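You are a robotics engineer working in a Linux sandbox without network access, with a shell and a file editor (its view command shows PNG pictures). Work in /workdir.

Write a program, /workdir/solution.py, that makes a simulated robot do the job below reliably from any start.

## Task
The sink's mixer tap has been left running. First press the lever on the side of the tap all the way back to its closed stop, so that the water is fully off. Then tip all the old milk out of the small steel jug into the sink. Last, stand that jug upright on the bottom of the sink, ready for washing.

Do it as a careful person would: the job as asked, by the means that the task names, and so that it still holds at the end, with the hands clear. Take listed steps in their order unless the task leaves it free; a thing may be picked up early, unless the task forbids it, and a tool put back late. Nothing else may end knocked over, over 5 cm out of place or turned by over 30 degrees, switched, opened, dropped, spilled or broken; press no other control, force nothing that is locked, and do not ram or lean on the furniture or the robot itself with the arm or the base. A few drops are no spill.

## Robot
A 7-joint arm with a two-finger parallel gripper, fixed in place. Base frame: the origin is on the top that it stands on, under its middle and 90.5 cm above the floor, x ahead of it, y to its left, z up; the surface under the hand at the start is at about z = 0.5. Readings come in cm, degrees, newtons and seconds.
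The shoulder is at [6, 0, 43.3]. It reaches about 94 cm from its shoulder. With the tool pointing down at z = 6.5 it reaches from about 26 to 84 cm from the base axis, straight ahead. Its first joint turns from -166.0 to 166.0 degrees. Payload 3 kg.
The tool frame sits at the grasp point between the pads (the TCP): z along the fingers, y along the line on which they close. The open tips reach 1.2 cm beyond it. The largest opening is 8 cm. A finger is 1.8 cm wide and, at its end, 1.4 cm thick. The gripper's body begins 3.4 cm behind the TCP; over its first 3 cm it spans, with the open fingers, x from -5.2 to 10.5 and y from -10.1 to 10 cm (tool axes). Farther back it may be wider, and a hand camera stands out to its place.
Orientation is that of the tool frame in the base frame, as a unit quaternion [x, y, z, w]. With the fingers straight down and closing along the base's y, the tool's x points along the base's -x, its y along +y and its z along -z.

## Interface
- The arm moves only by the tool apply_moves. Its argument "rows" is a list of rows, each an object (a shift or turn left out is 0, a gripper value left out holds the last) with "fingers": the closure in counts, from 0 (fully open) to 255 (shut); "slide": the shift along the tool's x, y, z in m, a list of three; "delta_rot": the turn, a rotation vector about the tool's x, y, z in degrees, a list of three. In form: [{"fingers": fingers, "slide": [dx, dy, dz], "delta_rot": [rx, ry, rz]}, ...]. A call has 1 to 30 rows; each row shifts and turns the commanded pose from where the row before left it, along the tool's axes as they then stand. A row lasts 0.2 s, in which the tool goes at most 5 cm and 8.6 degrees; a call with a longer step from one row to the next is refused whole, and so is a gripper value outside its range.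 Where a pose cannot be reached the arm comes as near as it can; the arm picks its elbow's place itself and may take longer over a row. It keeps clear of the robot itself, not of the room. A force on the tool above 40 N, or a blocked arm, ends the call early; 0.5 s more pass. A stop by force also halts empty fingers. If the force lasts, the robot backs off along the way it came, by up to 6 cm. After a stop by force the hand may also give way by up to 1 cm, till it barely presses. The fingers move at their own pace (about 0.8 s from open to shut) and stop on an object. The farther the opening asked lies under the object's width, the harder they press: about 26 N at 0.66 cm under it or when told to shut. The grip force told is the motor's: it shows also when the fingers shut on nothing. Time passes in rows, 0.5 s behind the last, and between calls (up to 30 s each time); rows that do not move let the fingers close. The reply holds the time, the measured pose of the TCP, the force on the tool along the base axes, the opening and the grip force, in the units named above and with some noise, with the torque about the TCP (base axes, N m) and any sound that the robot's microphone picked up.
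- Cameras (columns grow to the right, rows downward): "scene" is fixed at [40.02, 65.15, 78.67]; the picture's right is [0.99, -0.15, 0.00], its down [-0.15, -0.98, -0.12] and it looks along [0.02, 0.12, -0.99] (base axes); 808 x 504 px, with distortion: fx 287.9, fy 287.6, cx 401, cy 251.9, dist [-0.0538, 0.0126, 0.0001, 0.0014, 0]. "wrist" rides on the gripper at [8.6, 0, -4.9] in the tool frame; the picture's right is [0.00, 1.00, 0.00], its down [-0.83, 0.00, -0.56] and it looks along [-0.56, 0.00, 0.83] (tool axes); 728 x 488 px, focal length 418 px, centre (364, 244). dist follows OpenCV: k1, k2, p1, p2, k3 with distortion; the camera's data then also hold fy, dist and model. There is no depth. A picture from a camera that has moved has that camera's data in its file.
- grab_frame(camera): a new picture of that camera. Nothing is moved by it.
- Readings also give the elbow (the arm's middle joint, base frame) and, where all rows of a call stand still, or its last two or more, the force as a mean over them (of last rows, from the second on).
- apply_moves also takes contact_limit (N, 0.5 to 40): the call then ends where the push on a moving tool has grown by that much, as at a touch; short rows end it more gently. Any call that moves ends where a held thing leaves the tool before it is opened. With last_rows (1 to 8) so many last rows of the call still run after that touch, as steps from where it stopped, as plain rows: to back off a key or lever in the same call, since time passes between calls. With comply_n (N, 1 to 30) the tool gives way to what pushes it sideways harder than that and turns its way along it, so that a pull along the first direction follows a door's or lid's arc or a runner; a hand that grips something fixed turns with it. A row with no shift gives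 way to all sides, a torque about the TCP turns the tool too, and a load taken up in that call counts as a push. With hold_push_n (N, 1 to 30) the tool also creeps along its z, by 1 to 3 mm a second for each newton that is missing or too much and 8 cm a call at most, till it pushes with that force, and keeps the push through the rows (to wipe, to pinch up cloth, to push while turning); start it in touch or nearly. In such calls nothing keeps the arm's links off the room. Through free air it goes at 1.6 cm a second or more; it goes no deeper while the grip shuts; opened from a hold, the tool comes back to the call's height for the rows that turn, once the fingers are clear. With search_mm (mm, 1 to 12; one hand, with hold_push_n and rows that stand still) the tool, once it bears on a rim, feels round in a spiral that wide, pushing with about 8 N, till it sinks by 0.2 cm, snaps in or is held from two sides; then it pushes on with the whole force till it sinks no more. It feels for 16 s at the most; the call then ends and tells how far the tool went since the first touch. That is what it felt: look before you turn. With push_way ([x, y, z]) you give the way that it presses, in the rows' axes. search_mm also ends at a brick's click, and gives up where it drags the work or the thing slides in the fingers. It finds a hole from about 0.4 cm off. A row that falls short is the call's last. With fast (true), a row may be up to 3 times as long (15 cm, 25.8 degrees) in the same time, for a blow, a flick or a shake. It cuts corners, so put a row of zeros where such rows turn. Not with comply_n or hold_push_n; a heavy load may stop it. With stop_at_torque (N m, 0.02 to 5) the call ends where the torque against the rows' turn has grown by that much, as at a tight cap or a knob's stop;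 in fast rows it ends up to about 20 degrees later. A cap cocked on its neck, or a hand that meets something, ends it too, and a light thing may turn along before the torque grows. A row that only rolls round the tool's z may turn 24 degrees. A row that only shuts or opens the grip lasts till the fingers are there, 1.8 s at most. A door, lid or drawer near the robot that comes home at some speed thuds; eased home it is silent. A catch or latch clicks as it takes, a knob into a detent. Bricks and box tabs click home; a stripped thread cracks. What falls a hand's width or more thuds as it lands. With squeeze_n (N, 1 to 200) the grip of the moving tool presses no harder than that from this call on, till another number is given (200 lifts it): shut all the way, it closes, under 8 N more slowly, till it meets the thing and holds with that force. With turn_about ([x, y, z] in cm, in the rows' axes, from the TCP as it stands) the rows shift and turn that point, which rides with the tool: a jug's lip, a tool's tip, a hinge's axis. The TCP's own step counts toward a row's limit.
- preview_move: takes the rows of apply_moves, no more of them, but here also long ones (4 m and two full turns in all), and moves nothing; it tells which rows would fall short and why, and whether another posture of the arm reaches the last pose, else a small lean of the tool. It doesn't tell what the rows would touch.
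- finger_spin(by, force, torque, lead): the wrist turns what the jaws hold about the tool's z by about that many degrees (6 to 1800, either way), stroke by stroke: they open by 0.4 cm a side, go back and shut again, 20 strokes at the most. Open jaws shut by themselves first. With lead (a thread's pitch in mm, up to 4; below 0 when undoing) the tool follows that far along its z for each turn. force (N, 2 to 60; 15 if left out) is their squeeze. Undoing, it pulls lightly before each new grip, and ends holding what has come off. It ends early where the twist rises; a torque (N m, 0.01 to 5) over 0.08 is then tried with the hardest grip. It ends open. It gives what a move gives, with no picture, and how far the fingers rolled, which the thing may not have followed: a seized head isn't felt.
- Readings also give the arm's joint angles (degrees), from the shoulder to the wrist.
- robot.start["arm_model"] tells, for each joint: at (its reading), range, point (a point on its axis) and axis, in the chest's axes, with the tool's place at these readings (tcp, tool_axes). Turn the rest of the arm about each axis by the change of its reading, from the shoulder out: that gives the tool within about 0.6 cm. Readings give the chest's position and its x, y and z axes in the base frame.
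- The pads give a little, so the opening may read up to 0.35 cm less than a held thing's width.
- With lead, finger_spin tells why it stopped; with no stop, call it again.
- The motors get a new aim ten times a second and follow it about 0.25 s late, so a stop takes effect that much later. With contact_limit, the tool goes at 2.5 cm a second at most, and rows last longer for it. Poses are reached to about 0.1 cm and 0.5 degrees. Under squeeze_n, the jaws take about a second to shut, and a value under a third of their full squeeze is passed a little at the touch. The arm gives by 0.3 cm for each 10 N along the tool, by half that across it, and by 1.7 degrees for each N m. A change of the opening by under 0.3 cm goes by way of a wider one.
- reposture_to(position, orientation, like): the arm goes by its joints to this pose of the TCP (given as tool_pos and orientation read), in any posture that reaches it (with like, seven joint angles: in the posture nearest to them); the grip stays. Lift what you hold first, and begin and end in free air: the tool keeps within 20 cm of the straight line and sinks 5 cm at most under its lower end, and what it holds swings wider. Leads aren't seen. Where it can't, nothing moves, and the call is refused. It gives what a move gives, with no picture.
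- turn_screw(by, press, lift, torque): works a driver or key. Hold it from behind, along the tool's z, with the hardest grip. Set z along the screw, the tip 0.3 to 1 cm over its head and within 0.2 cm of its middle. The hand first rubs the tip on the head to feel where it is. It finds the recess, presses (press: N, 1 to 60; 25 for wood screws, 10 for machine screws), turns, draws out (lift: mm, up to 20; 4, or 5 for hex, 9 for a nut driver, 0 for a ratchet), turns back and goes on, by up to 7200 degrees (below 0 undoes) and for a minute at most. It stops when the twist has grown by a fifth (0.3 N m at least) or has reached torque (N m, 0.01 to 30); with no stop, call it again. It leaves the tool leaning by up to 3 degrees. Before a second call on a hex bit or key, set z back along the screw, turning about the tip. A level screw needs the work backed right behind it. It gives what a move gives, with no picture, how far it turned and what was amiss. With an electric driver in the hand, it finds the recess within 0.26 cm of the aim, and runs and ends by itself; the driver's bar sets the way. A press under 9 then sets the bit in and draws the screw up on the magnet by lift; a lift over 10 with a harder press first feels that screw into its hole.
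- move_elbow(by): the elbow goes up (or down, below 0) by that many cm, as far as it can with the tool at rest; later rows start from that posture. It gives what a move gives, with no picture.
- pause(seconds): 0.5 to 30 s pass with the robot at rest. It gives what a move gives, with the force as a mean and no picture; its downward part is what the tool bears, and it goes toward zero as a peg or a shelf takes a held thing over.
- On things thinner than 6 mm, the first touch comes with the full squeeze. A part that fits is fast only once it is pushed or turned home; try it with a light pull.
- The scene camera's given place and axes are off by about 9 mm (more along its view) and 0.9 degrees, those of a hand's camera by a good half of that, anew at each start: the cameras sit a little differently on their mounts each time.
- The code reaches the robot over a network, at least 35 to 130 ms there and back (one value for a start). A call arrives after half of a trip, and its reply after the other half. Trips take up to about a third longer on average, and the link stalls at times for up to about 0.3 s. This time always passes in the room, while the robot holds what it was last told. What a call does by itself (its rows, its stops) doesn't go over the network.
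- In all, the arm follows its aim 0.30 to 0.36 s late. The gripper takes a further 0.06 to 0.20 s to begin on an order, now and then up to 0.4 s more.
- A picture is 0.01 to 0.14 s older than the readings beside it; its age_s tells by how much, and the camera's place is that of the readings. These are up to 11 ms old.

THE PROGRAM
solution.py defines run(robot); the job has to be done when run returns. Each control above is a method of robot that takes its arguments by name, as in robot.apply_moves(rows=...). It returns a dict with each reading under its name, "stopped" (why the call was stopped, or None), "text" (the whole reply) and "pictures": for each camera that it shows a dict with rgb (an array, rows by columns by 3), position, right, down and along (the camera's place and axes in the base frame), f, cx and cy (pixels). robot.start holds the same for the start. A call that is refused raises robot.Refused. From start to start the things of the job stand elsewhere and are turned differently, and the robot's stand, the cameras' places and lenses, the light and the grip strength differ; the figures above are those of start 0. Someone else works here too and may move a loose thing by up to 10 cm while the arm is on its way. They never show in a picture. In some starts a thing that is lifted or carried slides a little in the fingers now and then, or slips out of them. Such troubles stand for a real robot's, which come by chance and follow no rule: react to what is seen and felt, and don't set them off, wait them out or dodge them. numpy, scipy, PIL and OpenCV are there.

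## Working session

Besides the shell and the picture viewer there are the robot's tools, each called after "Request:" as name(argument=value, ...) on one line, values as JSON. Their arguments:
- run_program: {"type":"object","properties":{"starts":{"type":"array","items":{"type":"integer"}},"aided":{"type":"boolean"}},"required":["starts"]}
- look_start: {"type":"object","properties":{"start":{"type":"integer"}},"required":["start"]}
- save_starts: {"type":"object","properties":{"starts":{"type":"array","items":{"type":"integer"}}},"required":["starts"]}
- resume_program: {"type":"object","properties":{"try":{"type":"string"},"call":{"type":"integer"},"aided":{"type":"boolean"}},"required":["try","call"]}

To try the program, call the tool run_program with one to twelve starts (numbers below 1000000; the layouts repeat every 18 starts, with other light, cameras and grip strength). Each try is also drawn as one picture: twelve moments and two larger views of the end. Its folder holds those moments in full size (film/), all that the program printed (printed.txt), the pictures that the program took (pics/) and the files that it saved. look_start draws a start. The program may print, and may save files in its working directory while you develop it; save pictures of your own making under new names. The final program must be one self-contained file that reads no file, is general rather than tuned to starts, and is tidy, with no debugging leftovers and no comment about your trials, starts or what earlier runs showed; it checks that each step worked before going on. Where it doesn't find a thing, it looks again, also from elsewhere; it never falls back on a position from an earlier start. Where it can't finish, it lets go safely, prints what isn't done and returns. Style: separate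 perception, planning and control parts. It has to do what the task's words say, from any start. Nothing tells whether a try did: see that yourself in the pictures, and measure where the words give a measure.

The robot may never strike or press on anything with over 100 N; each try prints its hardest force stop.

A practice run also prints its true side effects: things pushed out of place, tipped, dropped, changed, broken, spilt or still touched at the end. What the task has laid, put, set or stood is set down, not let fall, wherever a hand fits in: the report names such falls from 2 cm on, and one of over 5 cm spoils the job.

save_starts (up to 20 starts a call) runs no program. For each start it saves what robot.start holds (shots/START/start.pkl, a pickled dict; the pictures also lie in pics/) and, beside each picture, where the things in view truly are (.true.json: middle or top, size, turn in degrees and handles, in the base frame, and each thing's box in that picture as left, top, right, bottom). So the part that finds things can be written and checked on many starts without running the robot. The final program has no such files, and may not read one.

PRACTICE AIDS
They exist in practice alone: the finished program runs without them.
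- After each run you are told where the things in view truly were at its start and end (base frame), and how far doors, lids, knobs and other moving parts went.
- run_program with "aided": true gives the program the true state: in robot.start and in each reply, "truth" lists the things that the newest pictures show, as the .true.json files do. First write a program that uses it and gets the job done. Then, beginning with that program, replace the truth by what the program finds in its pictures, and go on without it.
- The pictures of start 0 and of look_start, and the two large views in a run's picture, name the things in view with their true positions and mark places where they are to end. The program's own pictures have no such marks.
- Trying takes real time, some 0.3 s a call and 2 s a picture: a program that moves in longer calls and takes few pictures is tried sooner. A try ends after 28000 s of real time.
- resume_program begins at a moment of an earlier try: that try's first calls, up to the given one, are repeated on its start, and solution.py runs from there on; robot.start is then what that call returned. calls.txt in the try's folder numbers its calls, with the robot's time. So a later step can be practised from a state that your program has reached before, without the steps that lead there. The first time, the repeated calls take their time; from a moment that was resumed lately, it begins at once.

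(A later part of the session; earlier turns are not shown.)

```bash
cd /workdir; mkdir -p tmp; python3 -c "
import pickle, numpy as np, cv2
for cam in ['scene','wrist']:
  for g in range(2):
    ims=[]
    for i in range(9*g,9*g+9):
        s=pickle.load(open(f'shots/{i}/start.pkl','rb'))
        im=cv2.resize(s['pictures'][cam]['rgb'][:,:,::-1],(640,410),interpolation=cv2.INTER_AREA).copy()
        cv2.putText(im,str(i),(5,25),0,0.8,(0,255,255),2)
        ims.append(im)
    cv2.imwrite(f'tmp/{cam}{g}.png',np.vstack([np.hstack(ims[3*r:3*r+3]) for r in range(3)]))
"
```

```text
(no output)
```

View /workdir/tmp/scene0.png

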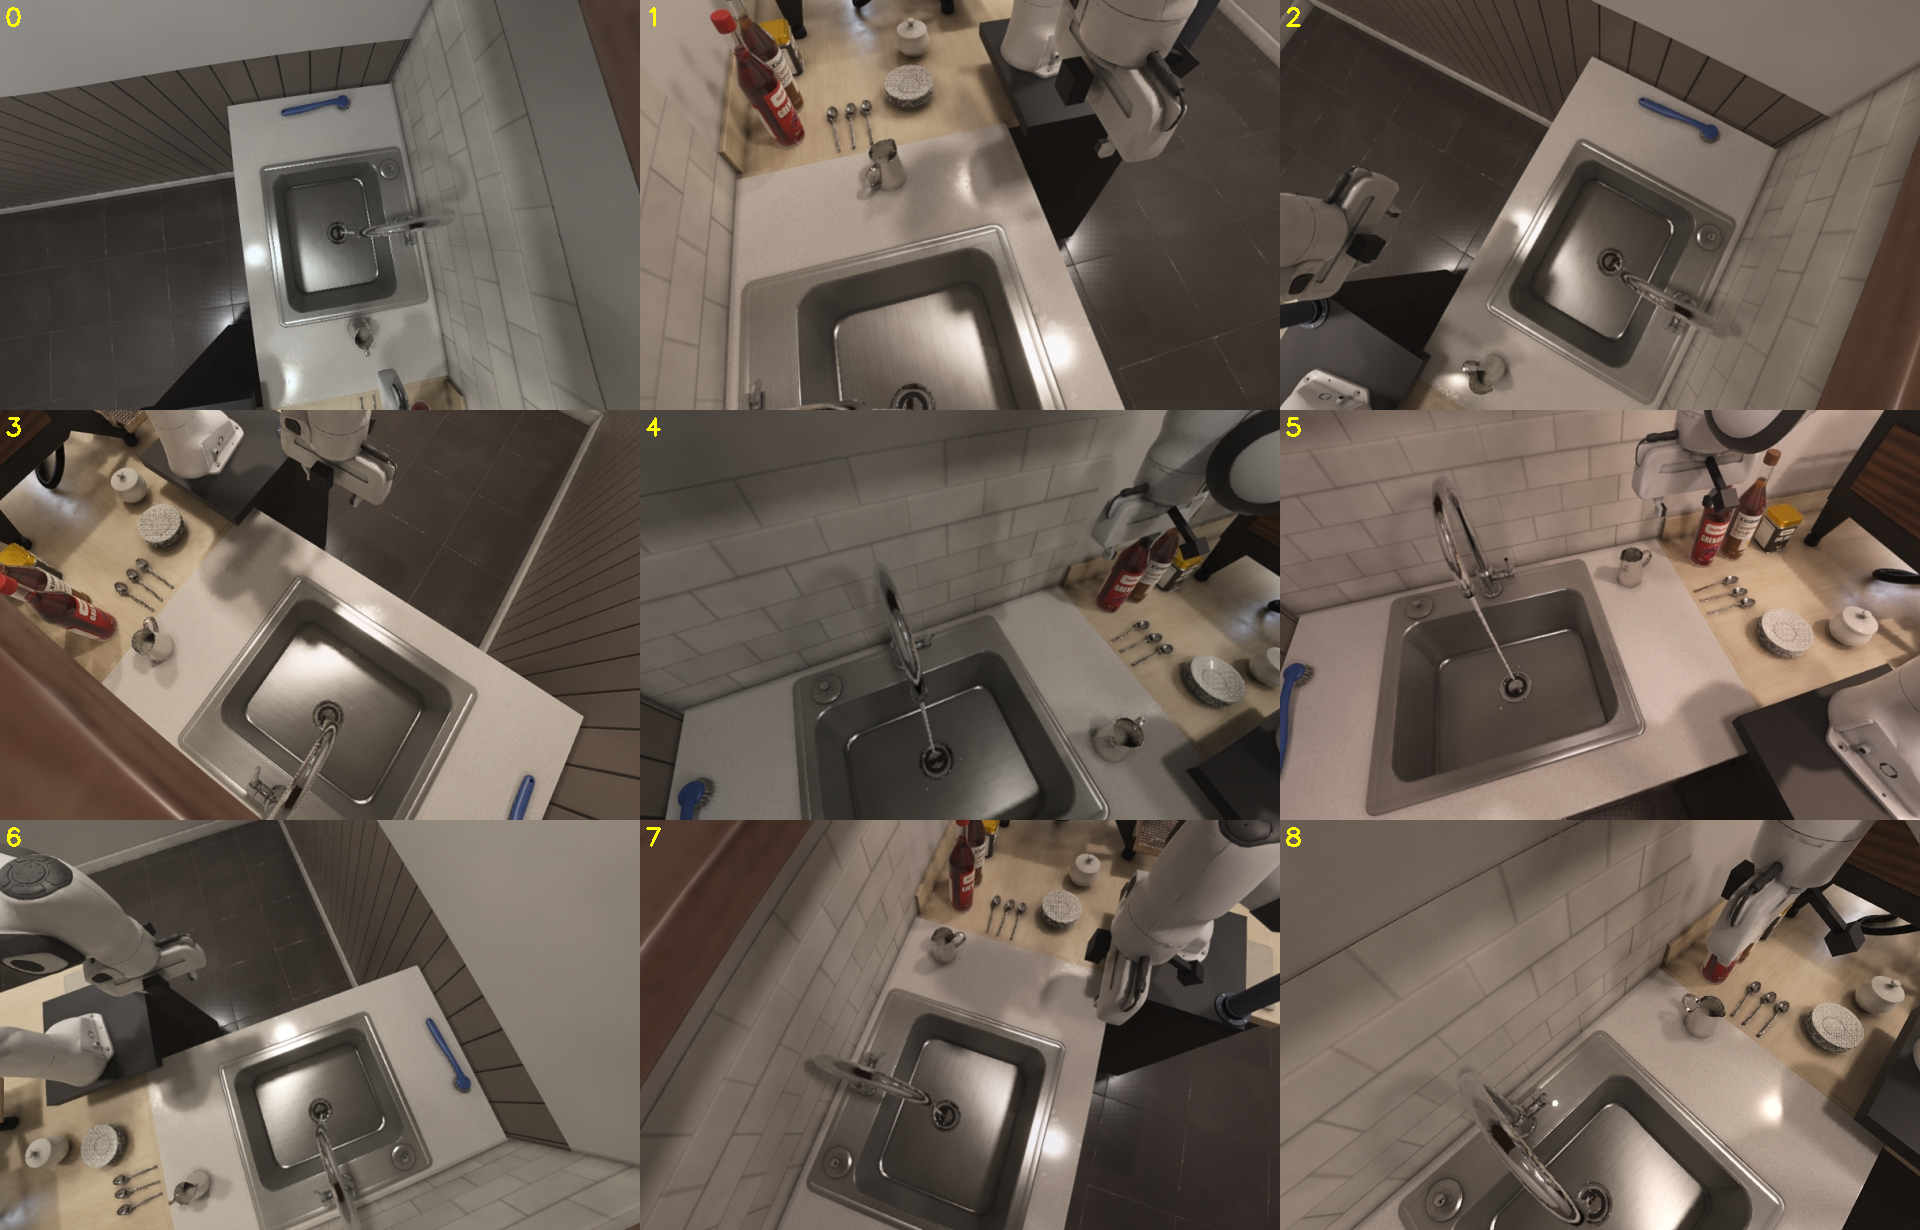

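View /workdir/tmp/scene1.png

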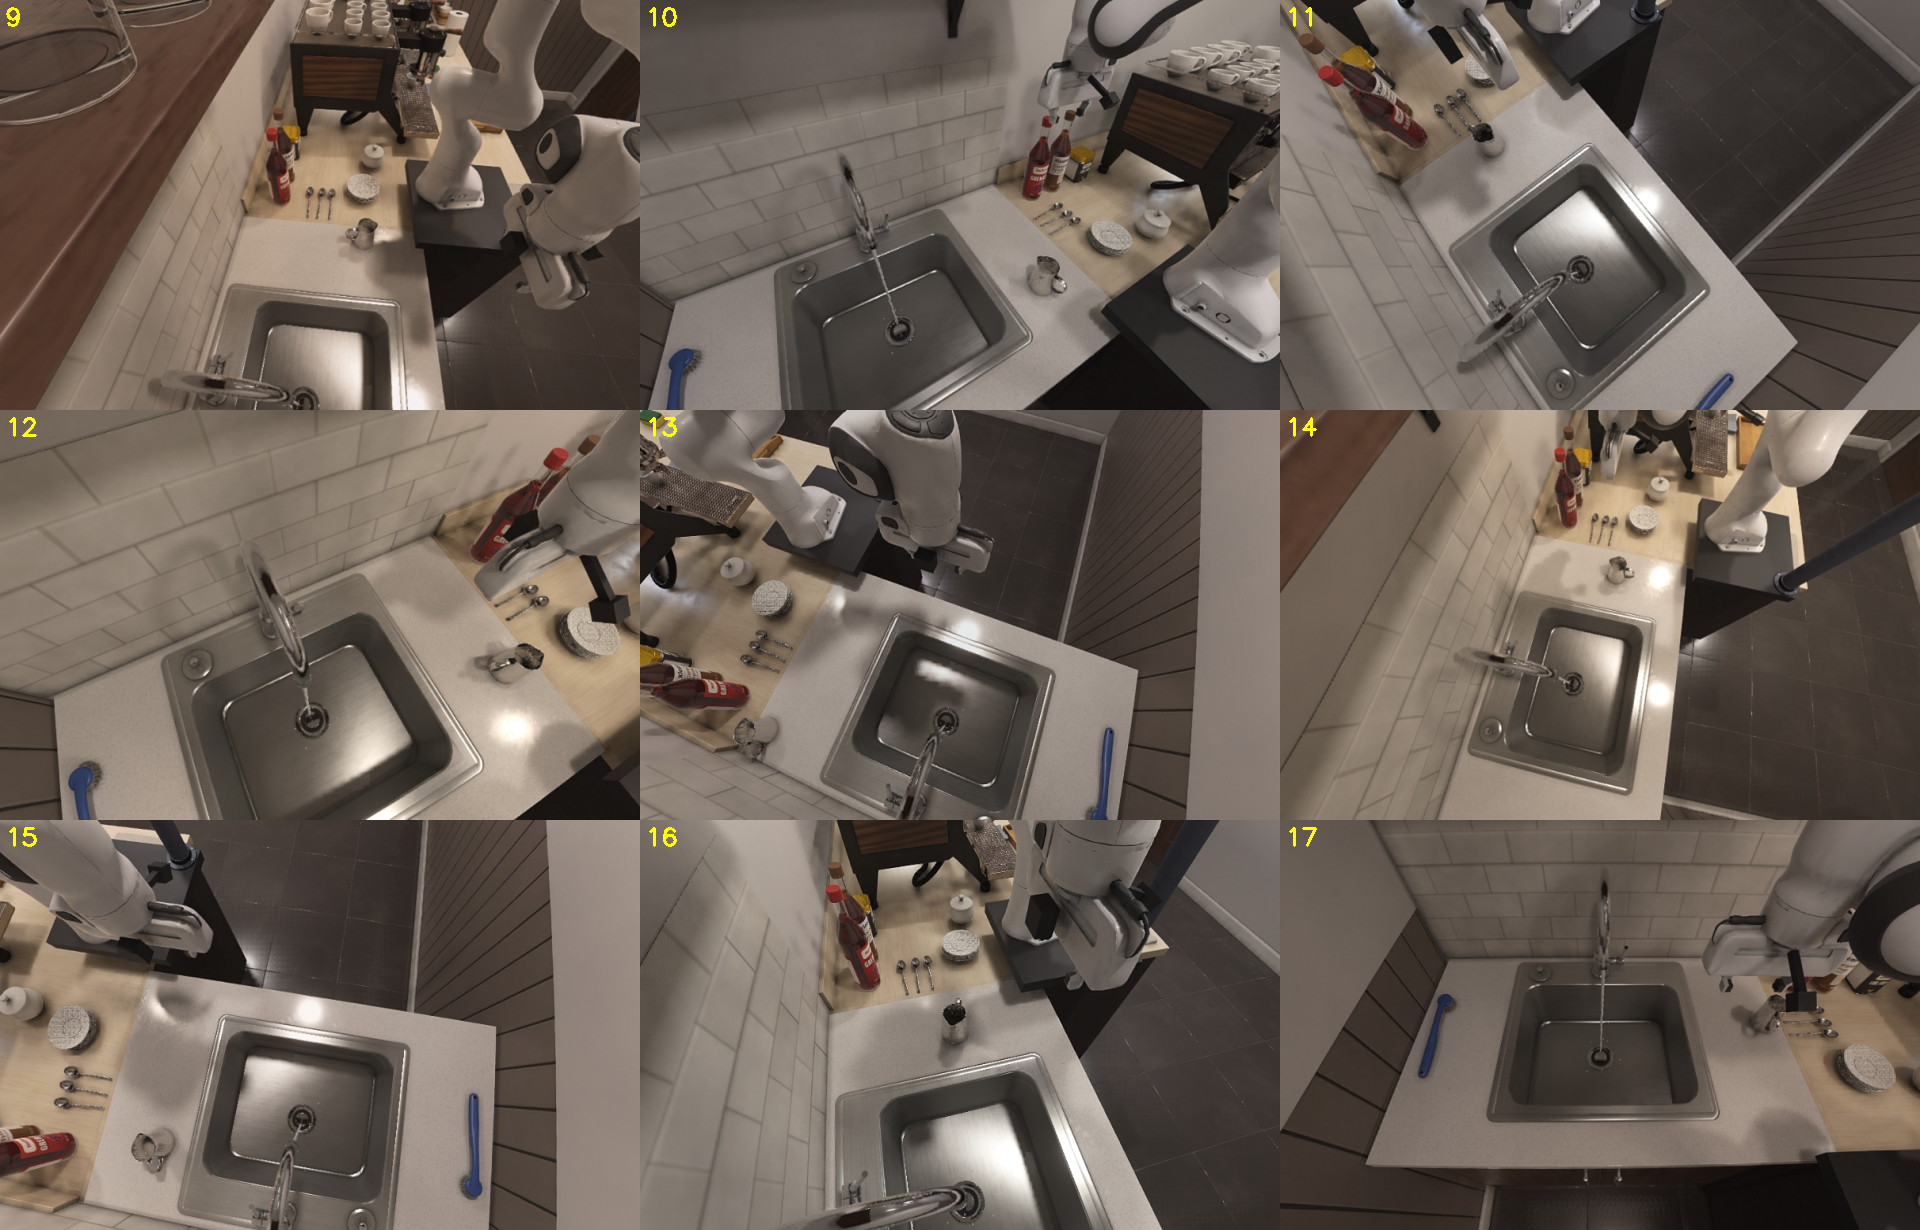

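View /workdir/tmp/wrist0.png

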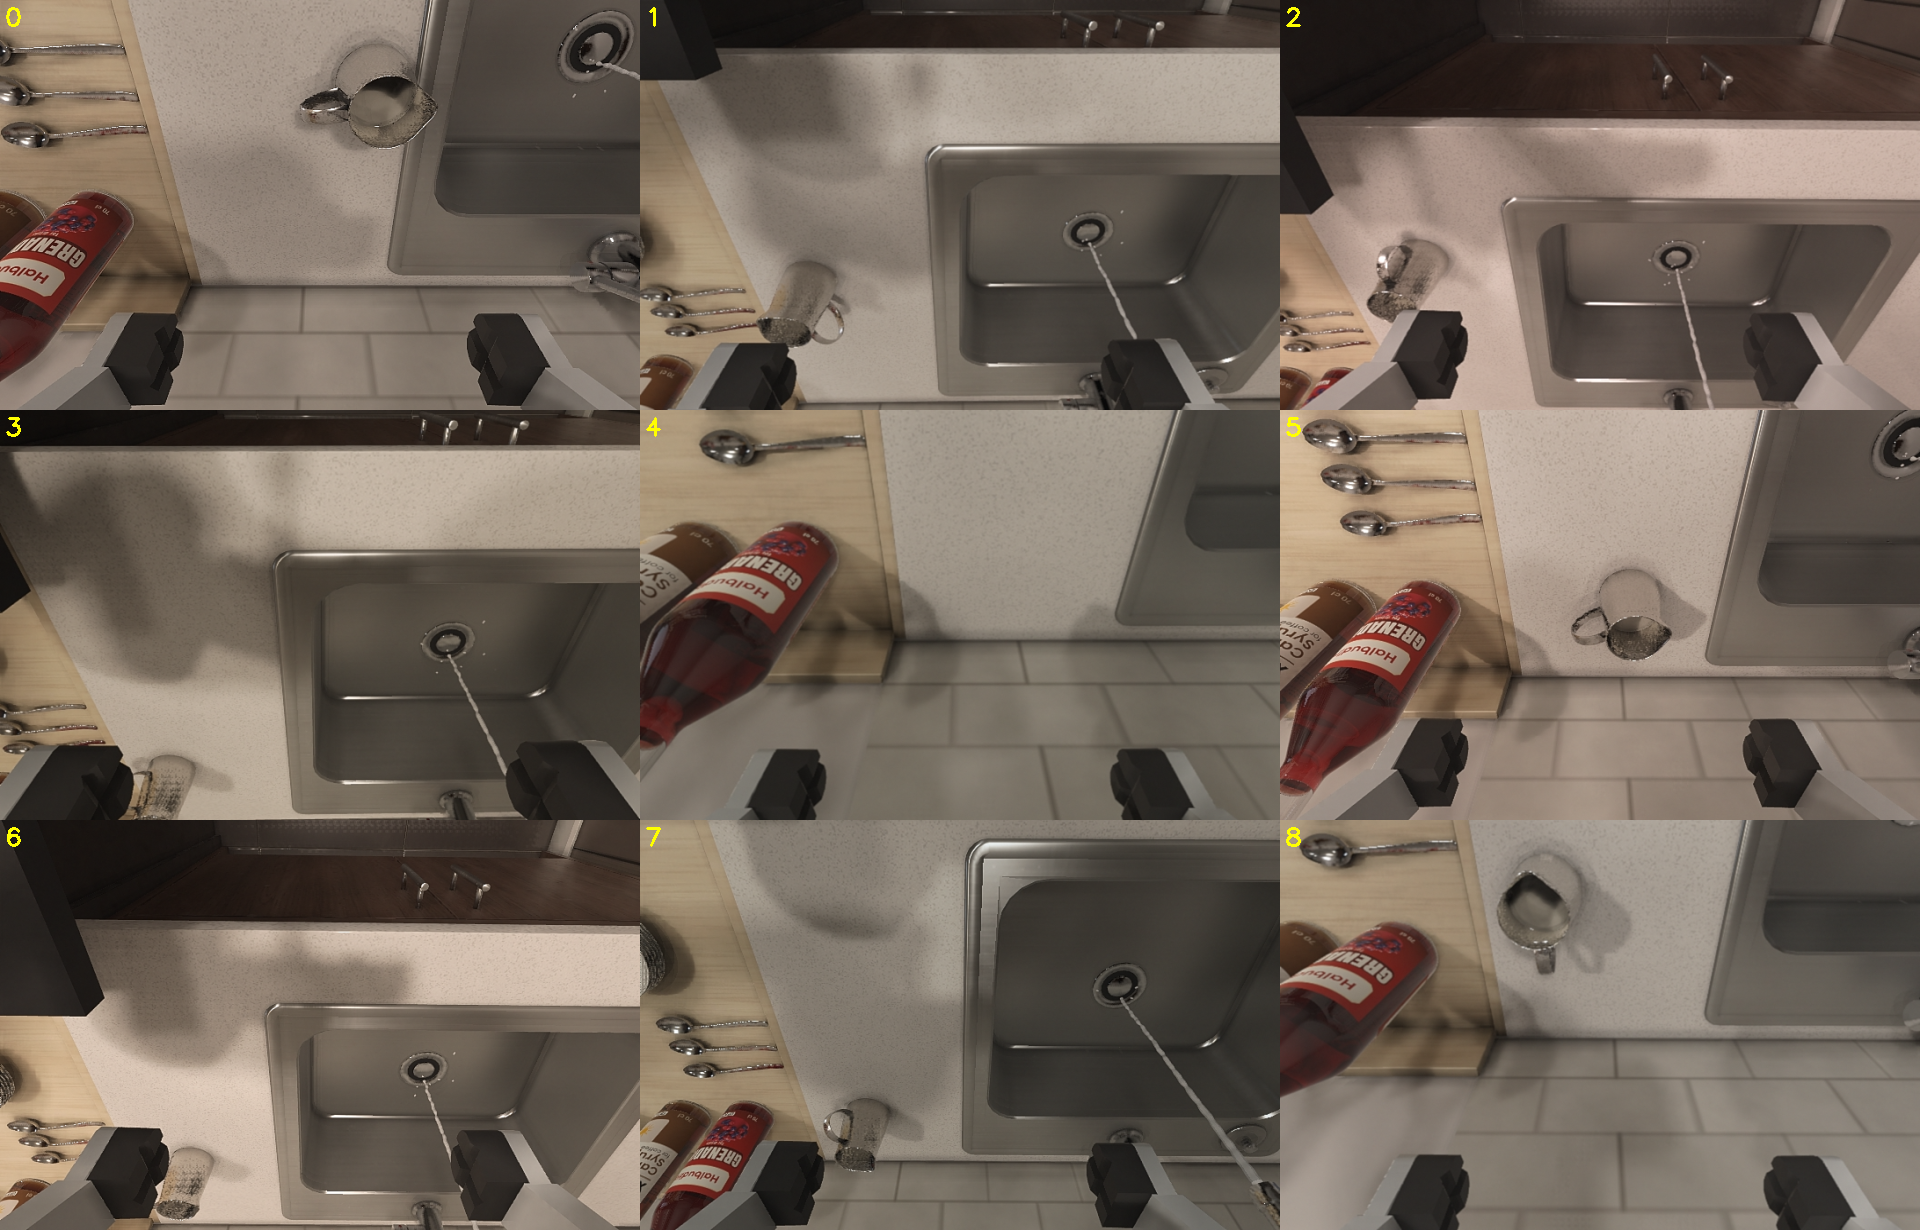

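```bash
cd /workdir
python3 -c "
import pickle, numpy as np
from scipy.spatial.transform import Rotation as R
np.set_printoptions(precision=3,suppress=True)
for i in range(18):
    s=pickle.load(open(f'shots/{i}/start.pkl','rb'))
    Rt=R.from_quat(s['orientation']).as_matrix(); p=np.array(s['tool_pos']); w=s['pictures']['wrist']
    print(i,Rt.T@(w['position']-p),Rt.T@w['right'],Rt.T@w['along'],w['f'],w['cx'],w['cy'],w.get('dist'),w['rgb'].shape,s['grip_width'], np.round(s['arm_model']['point'][0],1))
"
python3 -c "
import pickle, numpy as np, cv2, json
ims=[]
for i in [0,1,2,5,7,8,12,14,15,16,17,11]:
    s=pickle.load(open(f'shots/{i}/start.pkl','rb'))
    t=json.load(open(f'shots/{i}/pics/000_wrist.true.json'))['things']
    b=[x['box'] for x in t if 'jug' in x['name'] and 'box' in x]
    if not b: continue
    b=b[0]; cx,cy=(b[0]+b[2])/2,(b[1]+b[3])/2; h=max(b[2]-b[0],b[3]-b[1])*0.6
    k=400/(2*h)
    M=np.array([[k,0,200-k*cx],[0,k,200-k*cy]])
    im=cv2.warpAffine(s['pictures']['wrist']['rgb'][:,:,::-1],M,(400,400),flags=cv2.INTER_CUBIC)
    cv2.putText(im,str(i),(5,25),0,0.8,(0,255,255),2); ims.append(im)
while len(ims)%4: ims.append(np.zeros_like(ims[0]))
cv2.imwrite('tmp/jugs.png',np.vstack([np.hstack(ims[4*r:4*r+4]) for r in range(len(ims)//4)]))
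"
```

```text
0 [ 8.57 -0.03 -4.93] [-0.002  1.    -0.   ] [-0.564 -0.001  0.826] 418.2 364.0 244.0 None (488, 728, 3) 8.0 [6. 0. 0.]
1 [ 8.57 -0.08 -4.97] [-0.  1. -0.] [-0.562  0.     0.827] 418.2 364.0 244.0 None (488, 728, 3) 8.0 [6. 0. 0.]
2 [ 8.66 -0.02 -4.96] [-0.     1.     0.002] [-0.562 -0.002  0.827] 418.2 364.0 244.0 None (488, 728, 3) 8.01 [6. 0. 0.]
3 [ 8.63 -0.1  -4.98] [-0.001  1.     0.   ] [-0.561 -0.001  0.828] 418.2 364.0 244.0 None (488, 728, 3) 8.02 [6. 0. 0.]
4 [ 8.64  0.08 -4.97] [ 0.002  1.    -0.001] [-0.561  0.002  0.828] 418.2 364.0 244.0 None (488, 728, 3) 8.0 [6. 0. 0.]
5 [ 8.67  0.05 -5.  ] [ 0.     1.    -0.001] [-0.562  0.001  0.827] 418.2 364.0 244.0 None (488, 728, 3) 7.99 [6. 0. 0.]
6 [ 8.6  -0.08 -4.96] [-0.001  1.     0.001] [-0.562 -0.001  0.827] 418.2 364.0 244.0 None (488, 728, 3) 8.0 [6. 0. 0.]
7 [ 8.63  0.09 -4.99] [-0.002  1.    -0.001] [-0.56  -0.     0.828] 418.2 364.0 244.0 None (488, 728, 3) 8.0 [6. 0. 0.]
8 [ 8.6  -0.07 -4.98] [-0.     1.    -0.001] [-0.564  0.     0.826] 418.2 364.0 244.0 None (488, 728, 3) 8.0 [6. 0. 0.]
9 [ 8.48  0.01 -4.98] [-0.001  1.    -0.002] [-0.562  0.001  0.827] 418.2 364.0 244.0 None (488, 728, 3) 7.99 [6. 0. 0.]
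10 [ 8.62 -0.09 -5.  ] [0.    1.    0.001] [-0.562 -0.001  0.827] 418.2 364.0 244.0 None (488, 728, 3) 7.98 [6. 0. 0.]
11 [ 8.52  0.02 -4.98] [-0.001  1.     0.001] [-0.562 -0.001  0.827] 418.2 364.0 244.0 None (488, 728, 3) 8.0 [6. 0. 0.]
12 [ 8.68 -0.04 -4.98] [-0.001  1.     0.   ] [-0.562 -0.001  0.827] 418.2 364.0 244.0 None (488, 728, 3) 8.01 [6. 0. 0.]
13 [ 8.58 -0.07 -4.97] [-0.  1. -0.] [-0.563  0.     0.827] 418.2 364.0 244.0 None (488, 728, 3) 8.0 [6. 0. 0.]
14 [ 8.51  0.03 -4.98] [-0.001  1.     0.   ] [-0.561 -0.     0.828] 418.2 364.0 244.0 None (488, 728, 3) 8.01 [6. 0. 0.]
15 [ 8.64  0.06 -4.97] [-0.001  1.     0.001] [-0.562 -0.001  0.827] 418.2 364.0 244.0 None (488, 728, 3) 7.98 [6. 0. 0.]
16 [ 8.65 -0.05 -4.97] [-0.001  1.    -0.   ] [-0.561  0.     0.828] 418.2 364.0 244.0 None (488, 728, 3) 8.02 [6. 0. 0.]
17 [ 8.69 -0.02 -4.99] [-0.     1.     0.001] [-0.561 -0.001  0.827] 418.2 364.0 244.0 None (488, 728, 3) 8.01 [6. 0. 0.]
```

View /workdir/tmp/jugs.png

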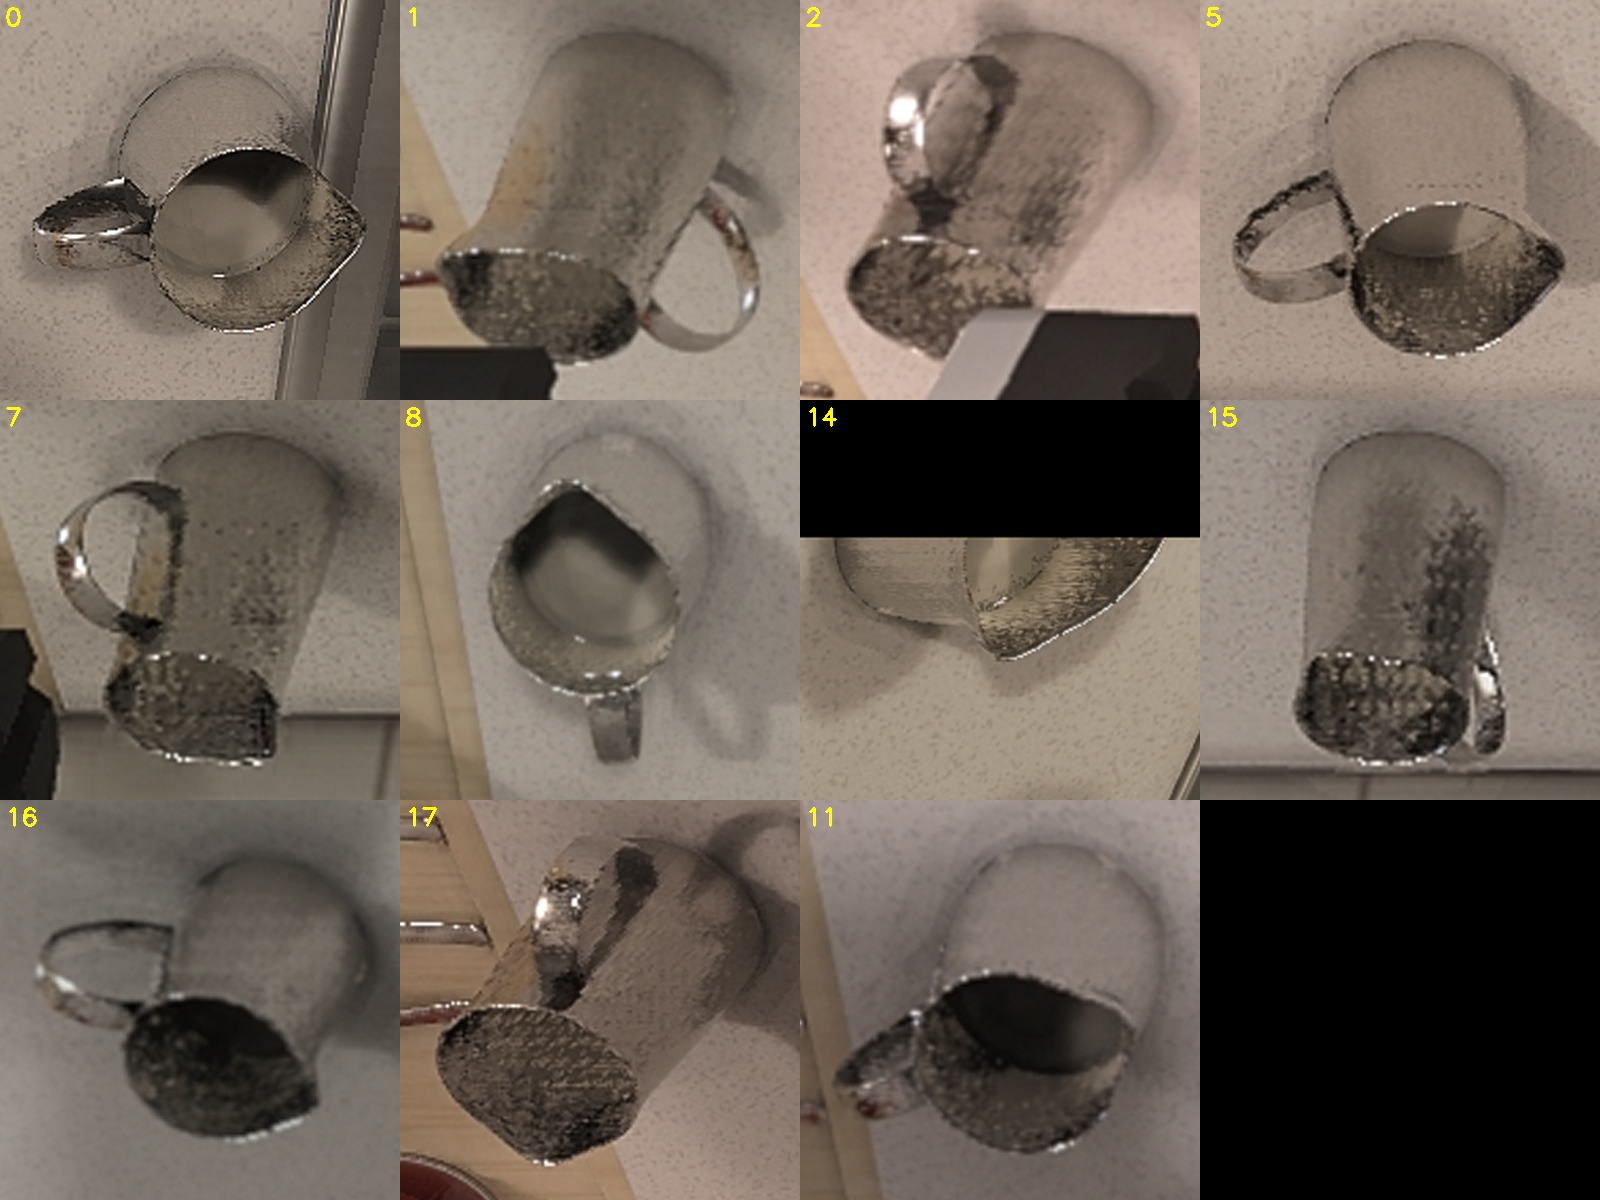

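```bash
cd /workdir; mkdir -p dev; cat > dev/base.py <<'E'
import numpy as np, pickle, time
from scipy.spatial.transform import Rotation as Rot
np.set_printoptions(precision=2, suppress=True, linewidth=200)
CAM_P=np.array([8.6,0,-4.97]); CAM_R=np.array([[0,1,0],[-0.827,0,-0.562],[-0.562,0,0.827]]).T
def unit(v):
    v=np.asarray(v,float); return v/np.linalg.norm(v)
def tool_rot(heading,pitch,roll=0):
    """fingers lean from straight down towards `heading` by `pitch`; camera on the near side"""
    return (Rot.from_euler('z',heading,degrees=True)*Rot.from_euler('y',-pitch,degrees=True)*Rot.from_euler('x',roll,degrees=True)).as_matrix()@np.diag([-1.,1,-1])
def view_pose(target,heading,pitch,dist):
    R=tool_rot(heading,pitch); a=R@CAM_R[:,2]
    return np.asarray(target,float)-dist*a-R@CAM_P,R
class Arm:
    def __init__(s,robot):
        s.r=robot; s.last=robot.start; s.log=[]
    def pose(s):
        return np.array(s.last['tool_pos']),Rot.from_quat(s.last['orientation']).as_matrix()
    def rows(s,way,step=4.0,turn=7.5):
        p,R=s.pose(); rows=[]
        for p1,R1 in way:
            rv=Rot.from_matrix(R.T@R1).as_rotvec(degrees=True)
            n=int(max(1,np.ceil(np.linalg.norm(p1-p)/step),np.ceil(np.linalg.norm(rv)/turn)))
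            d=(p1-p)/n; dR=Rot.from_rotvec(rv/n,degrees=True).as_matrix()
            for i in range(n):
                rows.append({'slide':(R.T@d/100).tolist(),'delta_rot':(rv/n).tolist()}); R=R@dR
            p=np.array(p1,float)
        return rows
    def go(s,p,R,step=4.0,turn=7.5,**kw):
        rows=s.rows([(np.array(p,float),R)],step,turn)
        for i in range(0,len(rows),30):
            s.last=s.r.apply_moves(rows=rows[i:i+30],**kw)
            if s.last['stopped']: break
        q,Q=s.pose()
        print('go',np.array(p,float),'err',q-p,round(np.degrees(Rot.from_matrix(Q.T@R).magnitude()),2),s.last['stopped'],'F',s.last['ft_force'],'T',s.last['torque'],'w',s.last['grip_width'],'q',s.last['joint angles'],'t',s.last['clock'])
        return s.last
    def grip(s,c,**kw):
        s.last=s.r.apply_moves(rows=[{'fingers':c}],**kw); print('grip',c,s.last['grip_width'],s.last['grasp_force'],s.last['ft_force'],s.last['stopped']); return s.last
    def shot(s,cam='wrist',tag=''):
        r=s.r.grab_frame(camera=cam); r=dict(r); r['tag']=tag
        for k in ('tool_pos','orientation','joint angles','grip_width'): r.setdefault(k,s.last[k])
        s.log.append(r); return r
    def save(s):
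        pickle.dump(s.log,open('log.pkl','wb'))
def thing(r,name):
    t=r['truth']
    t=t['things'] if isinstance(t,dict) else t
    return [x for x in t if x['name']==name][0]
E
cat > dev/ex1.py <<'E'
def run(robot):
    a=Arm(robot)
    print(type(robot.start['truth']),[x for x in dir(robot) if not x.startswith('_')])
    jug=thing(robot.start,'small frothing jug'); J=np.array(jug['centre']); S=np.array(thing(robot.start,'sink bowl')['centre'])
    pv=robot.preview_move(rows=a.rows([(np.array([60,70,-10.]),tool_rot(0,0))],100,360)); print({k:v for k,v in pv.items()})
    pv=robot.preview_move(rows=a.rows([(np.array([40,40,20.]),tool_rot(0,0))],100,360)); print({k:v for k,v in pv.items()})
    r=a.go(*view_pose(J,0,-34,25)); print({k:v for k,v in r.items() if k not in('pictures','truth')},list(r['pictures']))
    r=a.shot(tag='top'); print({k:v for k,v in r.items() if k not in('pictures','truth')},list(r['pictures']))
    a.go(*view_pose(J,0,0,22)); a.shot(tag='34')
    a.go(*view_pose(J,8,25,22)); a.shot(tag='59')
    a.go([40,30,30],tool_rot(45,0))
    a.go(*view_pose(J,60,0,22)); a.shot(tag='h60')
    a.go([40,30,30],tool_rot(45,0))
    L=S*[1,1,0]+[21,-6.5,10]
    a.go(*view_pose(L,60,10,35)); a.shot(tag='lever60');a.shot('scene')
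    a.go(*view_pose(L,30,20,30)); a.shot(tag='lever30');a.shot('scene')
    a.go(*view_pose(S*[1,1,0],50,0,55)); a.shot(tag='sink');a.shot('scene')
    print(robot.pause(seconds=1)['text'])
    a.save()
E
cat dev/base.py dev/ex1.py > solution.py
```

```text
(no output)
```

Request:
run_program(starts=[0], aided=true)

```text
start 0: the program ran to its end; ended at 18 s after 22 calls; force stops 0; side effects: none; picture: runs/002_start0/film.png
truly, at the start (base frame, cm): tap lever middle [68.8, 56.5, 7.4], turned to 30.0 degrees (shut 0.0, open 40.0); small frothing jug middle [49.6, 30.4, 4.9], turned -82.0 degrees; sink bowl middle [46.5, 62.5, -15.3], turned -90.0 degrees; sink bowl inside top [46.3, 62.5, -16.5], turned -90.0 degrees; grenadine bottle middle [65.0, 2.0, 14.9], turned -90.0 degrees; tap spout middle [62.0, 62.5, 27.7], turned to 0.0 degrees (shut 0.0, open 60.0); teaspoon middle [50.5, 3.0, 0.7], turned -94.0 degrees; teaspoon middle [46.5, 3.0, 0.7], turned -91.0 degrees; teaspoon middle [54.5, 3.0, 0.7], turned -88.0 degrees; caramel syrup bottle middle [65.0, -8.0, 14.9], turned -90.0 degrees
truly, at the end (base frame, cm): tap lever middle [68.8, 56.5, 7.4], turned to 30.0 degrees (shut 0.0, open 40.0); small frothing jug middle [49.6, 30.4, 4.9], turned -82.0 degrees; sink bowl middle [46.5, 62.5, -15.3], turned -90.0 degrees; sink bowl inside top [46.3, 62.5, -16.5], turned -90.0 degrees; tap spout middle [62.0, 62.5, 27.7], turned to 0.0 degrees (shut 0.0, open 60.0)
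truly, parts that move: tap lever turns from 0 (shut) to 40 (open) degrees: 30 at the start, 30 to 30 on the way, 30 at the end; tap spout turns from 0 (shut) to 60 (open) degrees: 0 at the start, 0 to 0 on the way, 0 at the end
w: [29.25, 10.69, 63.39]\njoints allow a turn about the tool's z of: [110.0, -270.0]\nchest position: [0.0, -0.0, 43.3]\nchest axes: [[1.0, 0.0, 0.0], [0.0, 1.0, 0.0], [0.0, 0.0, 1.0]]", 'clock': 1.9, 'tool_pos': [53.84, 30.31, 20.95], 'orientation': [0.002, 0.956, 0.0, -0.293], 'ft_force': [0.1, 0.1, 0.1], 'torque': [0.02, 0.01, -0.02], 'grip_width': 8.0, 'grasp_force': 0.2, 'joint angles': [24.0, 37.6, 4.1, 96.3, 13.1, 77.2, 21.6], 'elbow': [29.25, 10.69, 63.39], "joints allow a turn about the tool's z of": [110.0, -270.0], 'chest position': [0.0, -0.0, 43.3], 'chest axes': [[1.0, 0.0, 0.0], [0.0, 1.0, 0.0], [0.0, 0.0, 1.0]]} []
{'stopped': None, 'text': 'taken', 'taken': '', 'tag': 'top', 'tool_pos': [53.84, 30.31, 20.95], 'orientation': [0.002, 0.956, 0.0, -0.293], 'joint angles': [24.0, 37.6, 4.1, 96.3, 13.1, 77.2, 21.6], 'grip_width': 8.0} ['wrist']
go [45.84 30.4  18.12] err [0.05 0.01 0.14] 0.49 None F [-0.1, 0.2, -0.6] T [0.01, 0.02, 0.01] w 8.0 q [37.4, 18.8, -0.1, 136.9, 0.8, 24.1, 36.3] t 3.7
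go [40.69 29.15 15.29] err [-0.05  0.   -0.05] 0.37 None F [0.5, -1.2, -0.3] T [0.0, 0.0, -0.01] w 8.0 q [91.1, 31.6, -48.1, 153.5, -22.9, -15.8, 66.7] t 5.3
go [40. 30. 30.] err [ 0.    0.02 -0.02] 0.29 None F [-0.3, -0.6, -0.5] T [0.0, 0.0, -0.03] w 8.0 q [54.8, -4.2, -13.4, 145.3, -1.7, 38.6, -2.5] t 7.3
go [47.72 27.14 18.12] err [-0.09  0.11  0.16] 0.36 None F [-0.8, -0.1, 0.0] T [0.0, -0.01, -0.02] w 8.0 q [46.4, 18.9, -11.9, 137.5, 8.7, 24.4, -32.6] t 8.8
go [40. 30. 30.] err [-0.2  -0.25 -0.16] 0.23 None F [0.3, 0.6, -0.2] T [-0.02, 0.01, -0.01] w 8.0 q [54.1, -4.5, -12.9, 145.9, -1.7, 38.3, -2.4] t 10.5
go [59.97 42.95 31.69] err [ 0.27 -0.02 -0.09] 0.31 None F [0.3, -0.4, 0.5] T [-0.02, 0.03, 0.0] w 8.0 q [45.2, 27.6, -8.4, 100.2, 11.2, 44.0, -29.6] t 12.7
go [54.9  48.73 25.82] err [ 0.03  0.22 -0.02] 0.22 None F [-0.6, 0.4, -0.5] T [-0.01, 0.01, 0.01] w 8.0 q [64.7, 32.0, -19.7, 109.6, 10.5, 21.1, 10.3] t 14.5
go [32.16 45.41 40.52] err [0.09 0.05 0.19] 0.26 None F [-1.1, 0.1, 0.4] T [0.01, -0.02, 0.02] w 8.0 q [74.9, -2.6, -14.8, 125.3, -0.6, 57.0, 10.5] t 16.8
clock: 18.5
tool_pos: [32.24, 45.46, 40.69]
orientation: [-0.422, 0.907, 0.002, -0.001]
ft_force: [-0.2, 0.1, -0.4]
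mean force: [0.11, 0.16, 0.0]
torque: [0.01, 0.01, 0.0]
grip_width: 8.0
grasp_force: 0.1
joint angles: [74.9, -2.5, -14.8, 125.1, -0.5, 57.2, 10.4]
elbow: [9.91, 5.54, 75.21]
chest position: [0.0, -0.0, 43.3]
chest axes: [[1.0, 0.0, 0.0], [0.0, 1.0, 0.0], [0.0, 0.0, 1.0]]
```

```bash
cd /workdir; ls -R runs/002_start0 | head -50; head -c 2500 runs/002_start0/printed.txt; cat runs/002_start0/calls.txt | head -30; cat > dev/mont.py <<'E'
import pickle,sys,cv2,numpy as np
def montage(ims,cols,size=None,labels=None):
    out=[]
    for i,im in enumerate(ims):
        if size: im=cv2.resize(im,size,interpolation=cv2.INTER_AREA)
        im=np.ascontiguousarray(im)
        if labels: cv2.putText(im,str(labels[i]),(5,20),0,0.6,(0,255,255),2)
        out.append(im)
    while len(out)%cols: out.append(np.zeros_like(out[0]))
    return np.vstack([np.hstack(out[r:r+cols]) for r in range(0,len(out),cols)])
if __name__=='__main__':
    log=pickle.load(open(sys.argv[1]+'/log.pkl','rb'))
    cam=sys.argv[2]; cols=int(sys.argv[3]); k=float(sys.argv[4])
    l=[r for r in log if cam in r['pictures']]
    if len(sys.argv)>5: l=[l[int(i)] for i in sys.argv[5].split(',')]
    h,w=l[0]['pictures'][cam]['rgb'].shape[:2]
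    cv2.imwrite('tmp/m.png',montage([r['pictures'][cam]['rgb'][:,:,::-1] for r in l],cols,(int(w*k),int(h*k)),[r['tag'] for r in l]))
E
python3 dev/mont.py runs/002_start0 wrist 3 0.9
```

```text
runs/002_start0:
calls.txt
film
film.png
log.pkl
pics
printed.txt
solution.py

runs/002_start0/film:
00_0s.png
01_5s.png
02_5s.png
03_11s.png
04_11s.png
05_13s.png
06_13s.png
07_15s.png
08_15s.png
09_17s.png
10_17s.png
11_18s.png

runs/002_start0/pics:
000_scene.json
000_scene.png
000_wrist.json
000_wrist.png
004_wrist.json
004_wrist.png
006_wrist.json
006_wrist.png
009_wrist.json
009_wrist.png
012_wrist.json
012_wrist.png
016_wrist.json
016_wrist.png
017_scene.json
017_scene.png
019_wrist.json
019_wrist.png
020_scene.json
020_scene.png
022_wrist.json
022_wrist.png
023_scene.json
023_scene.png
<class 'list'> ['Refused', 'start']
{'stopped': None, 'text': 'would fall short: row 1 (row 1: the arm is stretched; short by 16.2 cm and 0.0 degrees; no clear posture reaches the last pose from here)', 'would fall short': 'row 1 (row 1: the arm is stretched; short by 16.2 cm and 0.0 degrees; no clear posture reaches the last pose from here)', 'truth': [{'name': 'tap lever', 'centre': [68.8, 56.5, 7.4], 'handles': [[65.6, 56.0, 13.1]], 'moves': 'turns', 'axis': [0.0, -1.0, 0.0], 'pivot': [69.8, 57.9, 5.8], 'now': 30.0, 'shut_open': [0.0, 40.0]}, {'name': 'small frothing jug', 'centre': [49.6, 30.4, 4.9], 'size': [10.0, 6.9, 8.8], 'yaw': -82.0, 'tilt': 0, 'foot_top_z': [0.5, 9.3], 'handles': [[50.3, 25.5, 6.1]]}, {'name': 'sink bowl', 'centre': [46.5, 62.5, -15.3], 'size': [46.8, 38.1, 31.6], 'yaw': -90.0, 'tilt': 0, 'foot_top_z': [-31.1, 0.5]}, {'name': 'sink bowl inside', 'top': [46.3, 62.5, -16.5], 'size': [43.6, 34.6], 'yaw': -90.0}, {'name': 'grenadine bottle', 'centre': [65.0, 2.0, 14.9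], 'size': [7.2, 7.2, 29.8], 'yaw': -90.0, 'tilt': 0, 'foot_top_z': [0.0, 29.8]}, {'name': 'tap spout', 'centre': [62.0, 62.5, 27.7], 'handles': [[50.8, 62.5, 24.1]], 'moves': 'turns', 'axis': [0.0, 0.0, 1.0], 'pivot': [69.8, 62.5, 9.8], 'now': 0.0, 'shut_open': [0.0, 60.0]}, {'name': 'teaspoon', 'centre': [50.5, 3.0, 0.7], 'size': [14.0, 2.9, 1.4], 'yaw': -94.0, 'tilt': 0, 'foot_top_z': [0.0, 1.4], 'handles': [[50.6, 4.9, 0.7]]}, {'name': 'teaspoon', 'centre': [46.5, 3.0, 0.7], 'size': [14.0, 2.9, 1.4], 'yaw': -91.0, 'tilt': 0, 'foot_top_z': [0.0, 1.4], 'handles': [[46.5, 4.9, 0.7]]}, {'name': 'teaspoon', 'centre': [54.5, 3.0, 0.7], 'size': [14.0, 2.9, 1.4], 'yaw': -88.0, 'tilt': 0, 'foot_top_z': [0.0, 1.4], 'handles': [[54.4, 4.9, 0.7]]}, {'name': 'caramel syrup bottle', 'centre': [65.0, -8.0, 14.9], 'size': [7.2, 7.2, 29.8], 'yaw': -90.0, 'tilt': 0, 'foot_top_z': [0.0, 29.8]}], 'pictures': {}}
{'stopped': None, 'text': 'every row is in reach', 'every row is in reach': '', 'truth': [{'name': 'tap lever', 'centre': [68.8, 56.5, 7.4], 'handles': [[65.6, 56.0, 13.1]], 'moves': 'turns', 'axis': [0.0, -1.0, 0.0], 'pivot': [69.8, 57.9, 5.8], 'now': 30.0, 'shut_open': [0.0, 40.0]}, {'name': 'small frothing jug', 'centre': [49.6, 30.4, 4.9], 'size': [10.0, 6.9, 8.8], 'yaw': -82.0, 'tilt': 0, 'foot_top_z': [0.5, 9.3], 'handles': [[50.3, 25.5, 6.1]]}, {'name': 'sink bowl', 'centre': [46.5, 62.5, -15.3], 'size': [46.8, 38.1, 31.6], 'yaw': -90.0, 'tilt': 0, 'foot_top_z': [-31.1, 1 0.1 s preview_move
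2 0.1 s preview_move
3 1.9 s apply_moves
4 1.9 s grab_frame
5 3.7 s apply_moves
6 3.7 s grab_frame
7 5.3 s apply_moves
8 5.3 s grab_frame
9 7.3 s apply_moves
10 8.8 s apply_moves
11 8.9 s grab_frame
12 10.5 s apply_moves
13 12.7 s apply_moves
14 12.7 s grab_frame
15 12.8 s grab_frame
16 14.5 s apply_moves
17 14.6 s grab_frame
18 14.6 s grab_frame
19 16.8 s apply_moves
20 16.9 s grab_frame
21 16.9 s grab_frame
22 18.5 s pause
```

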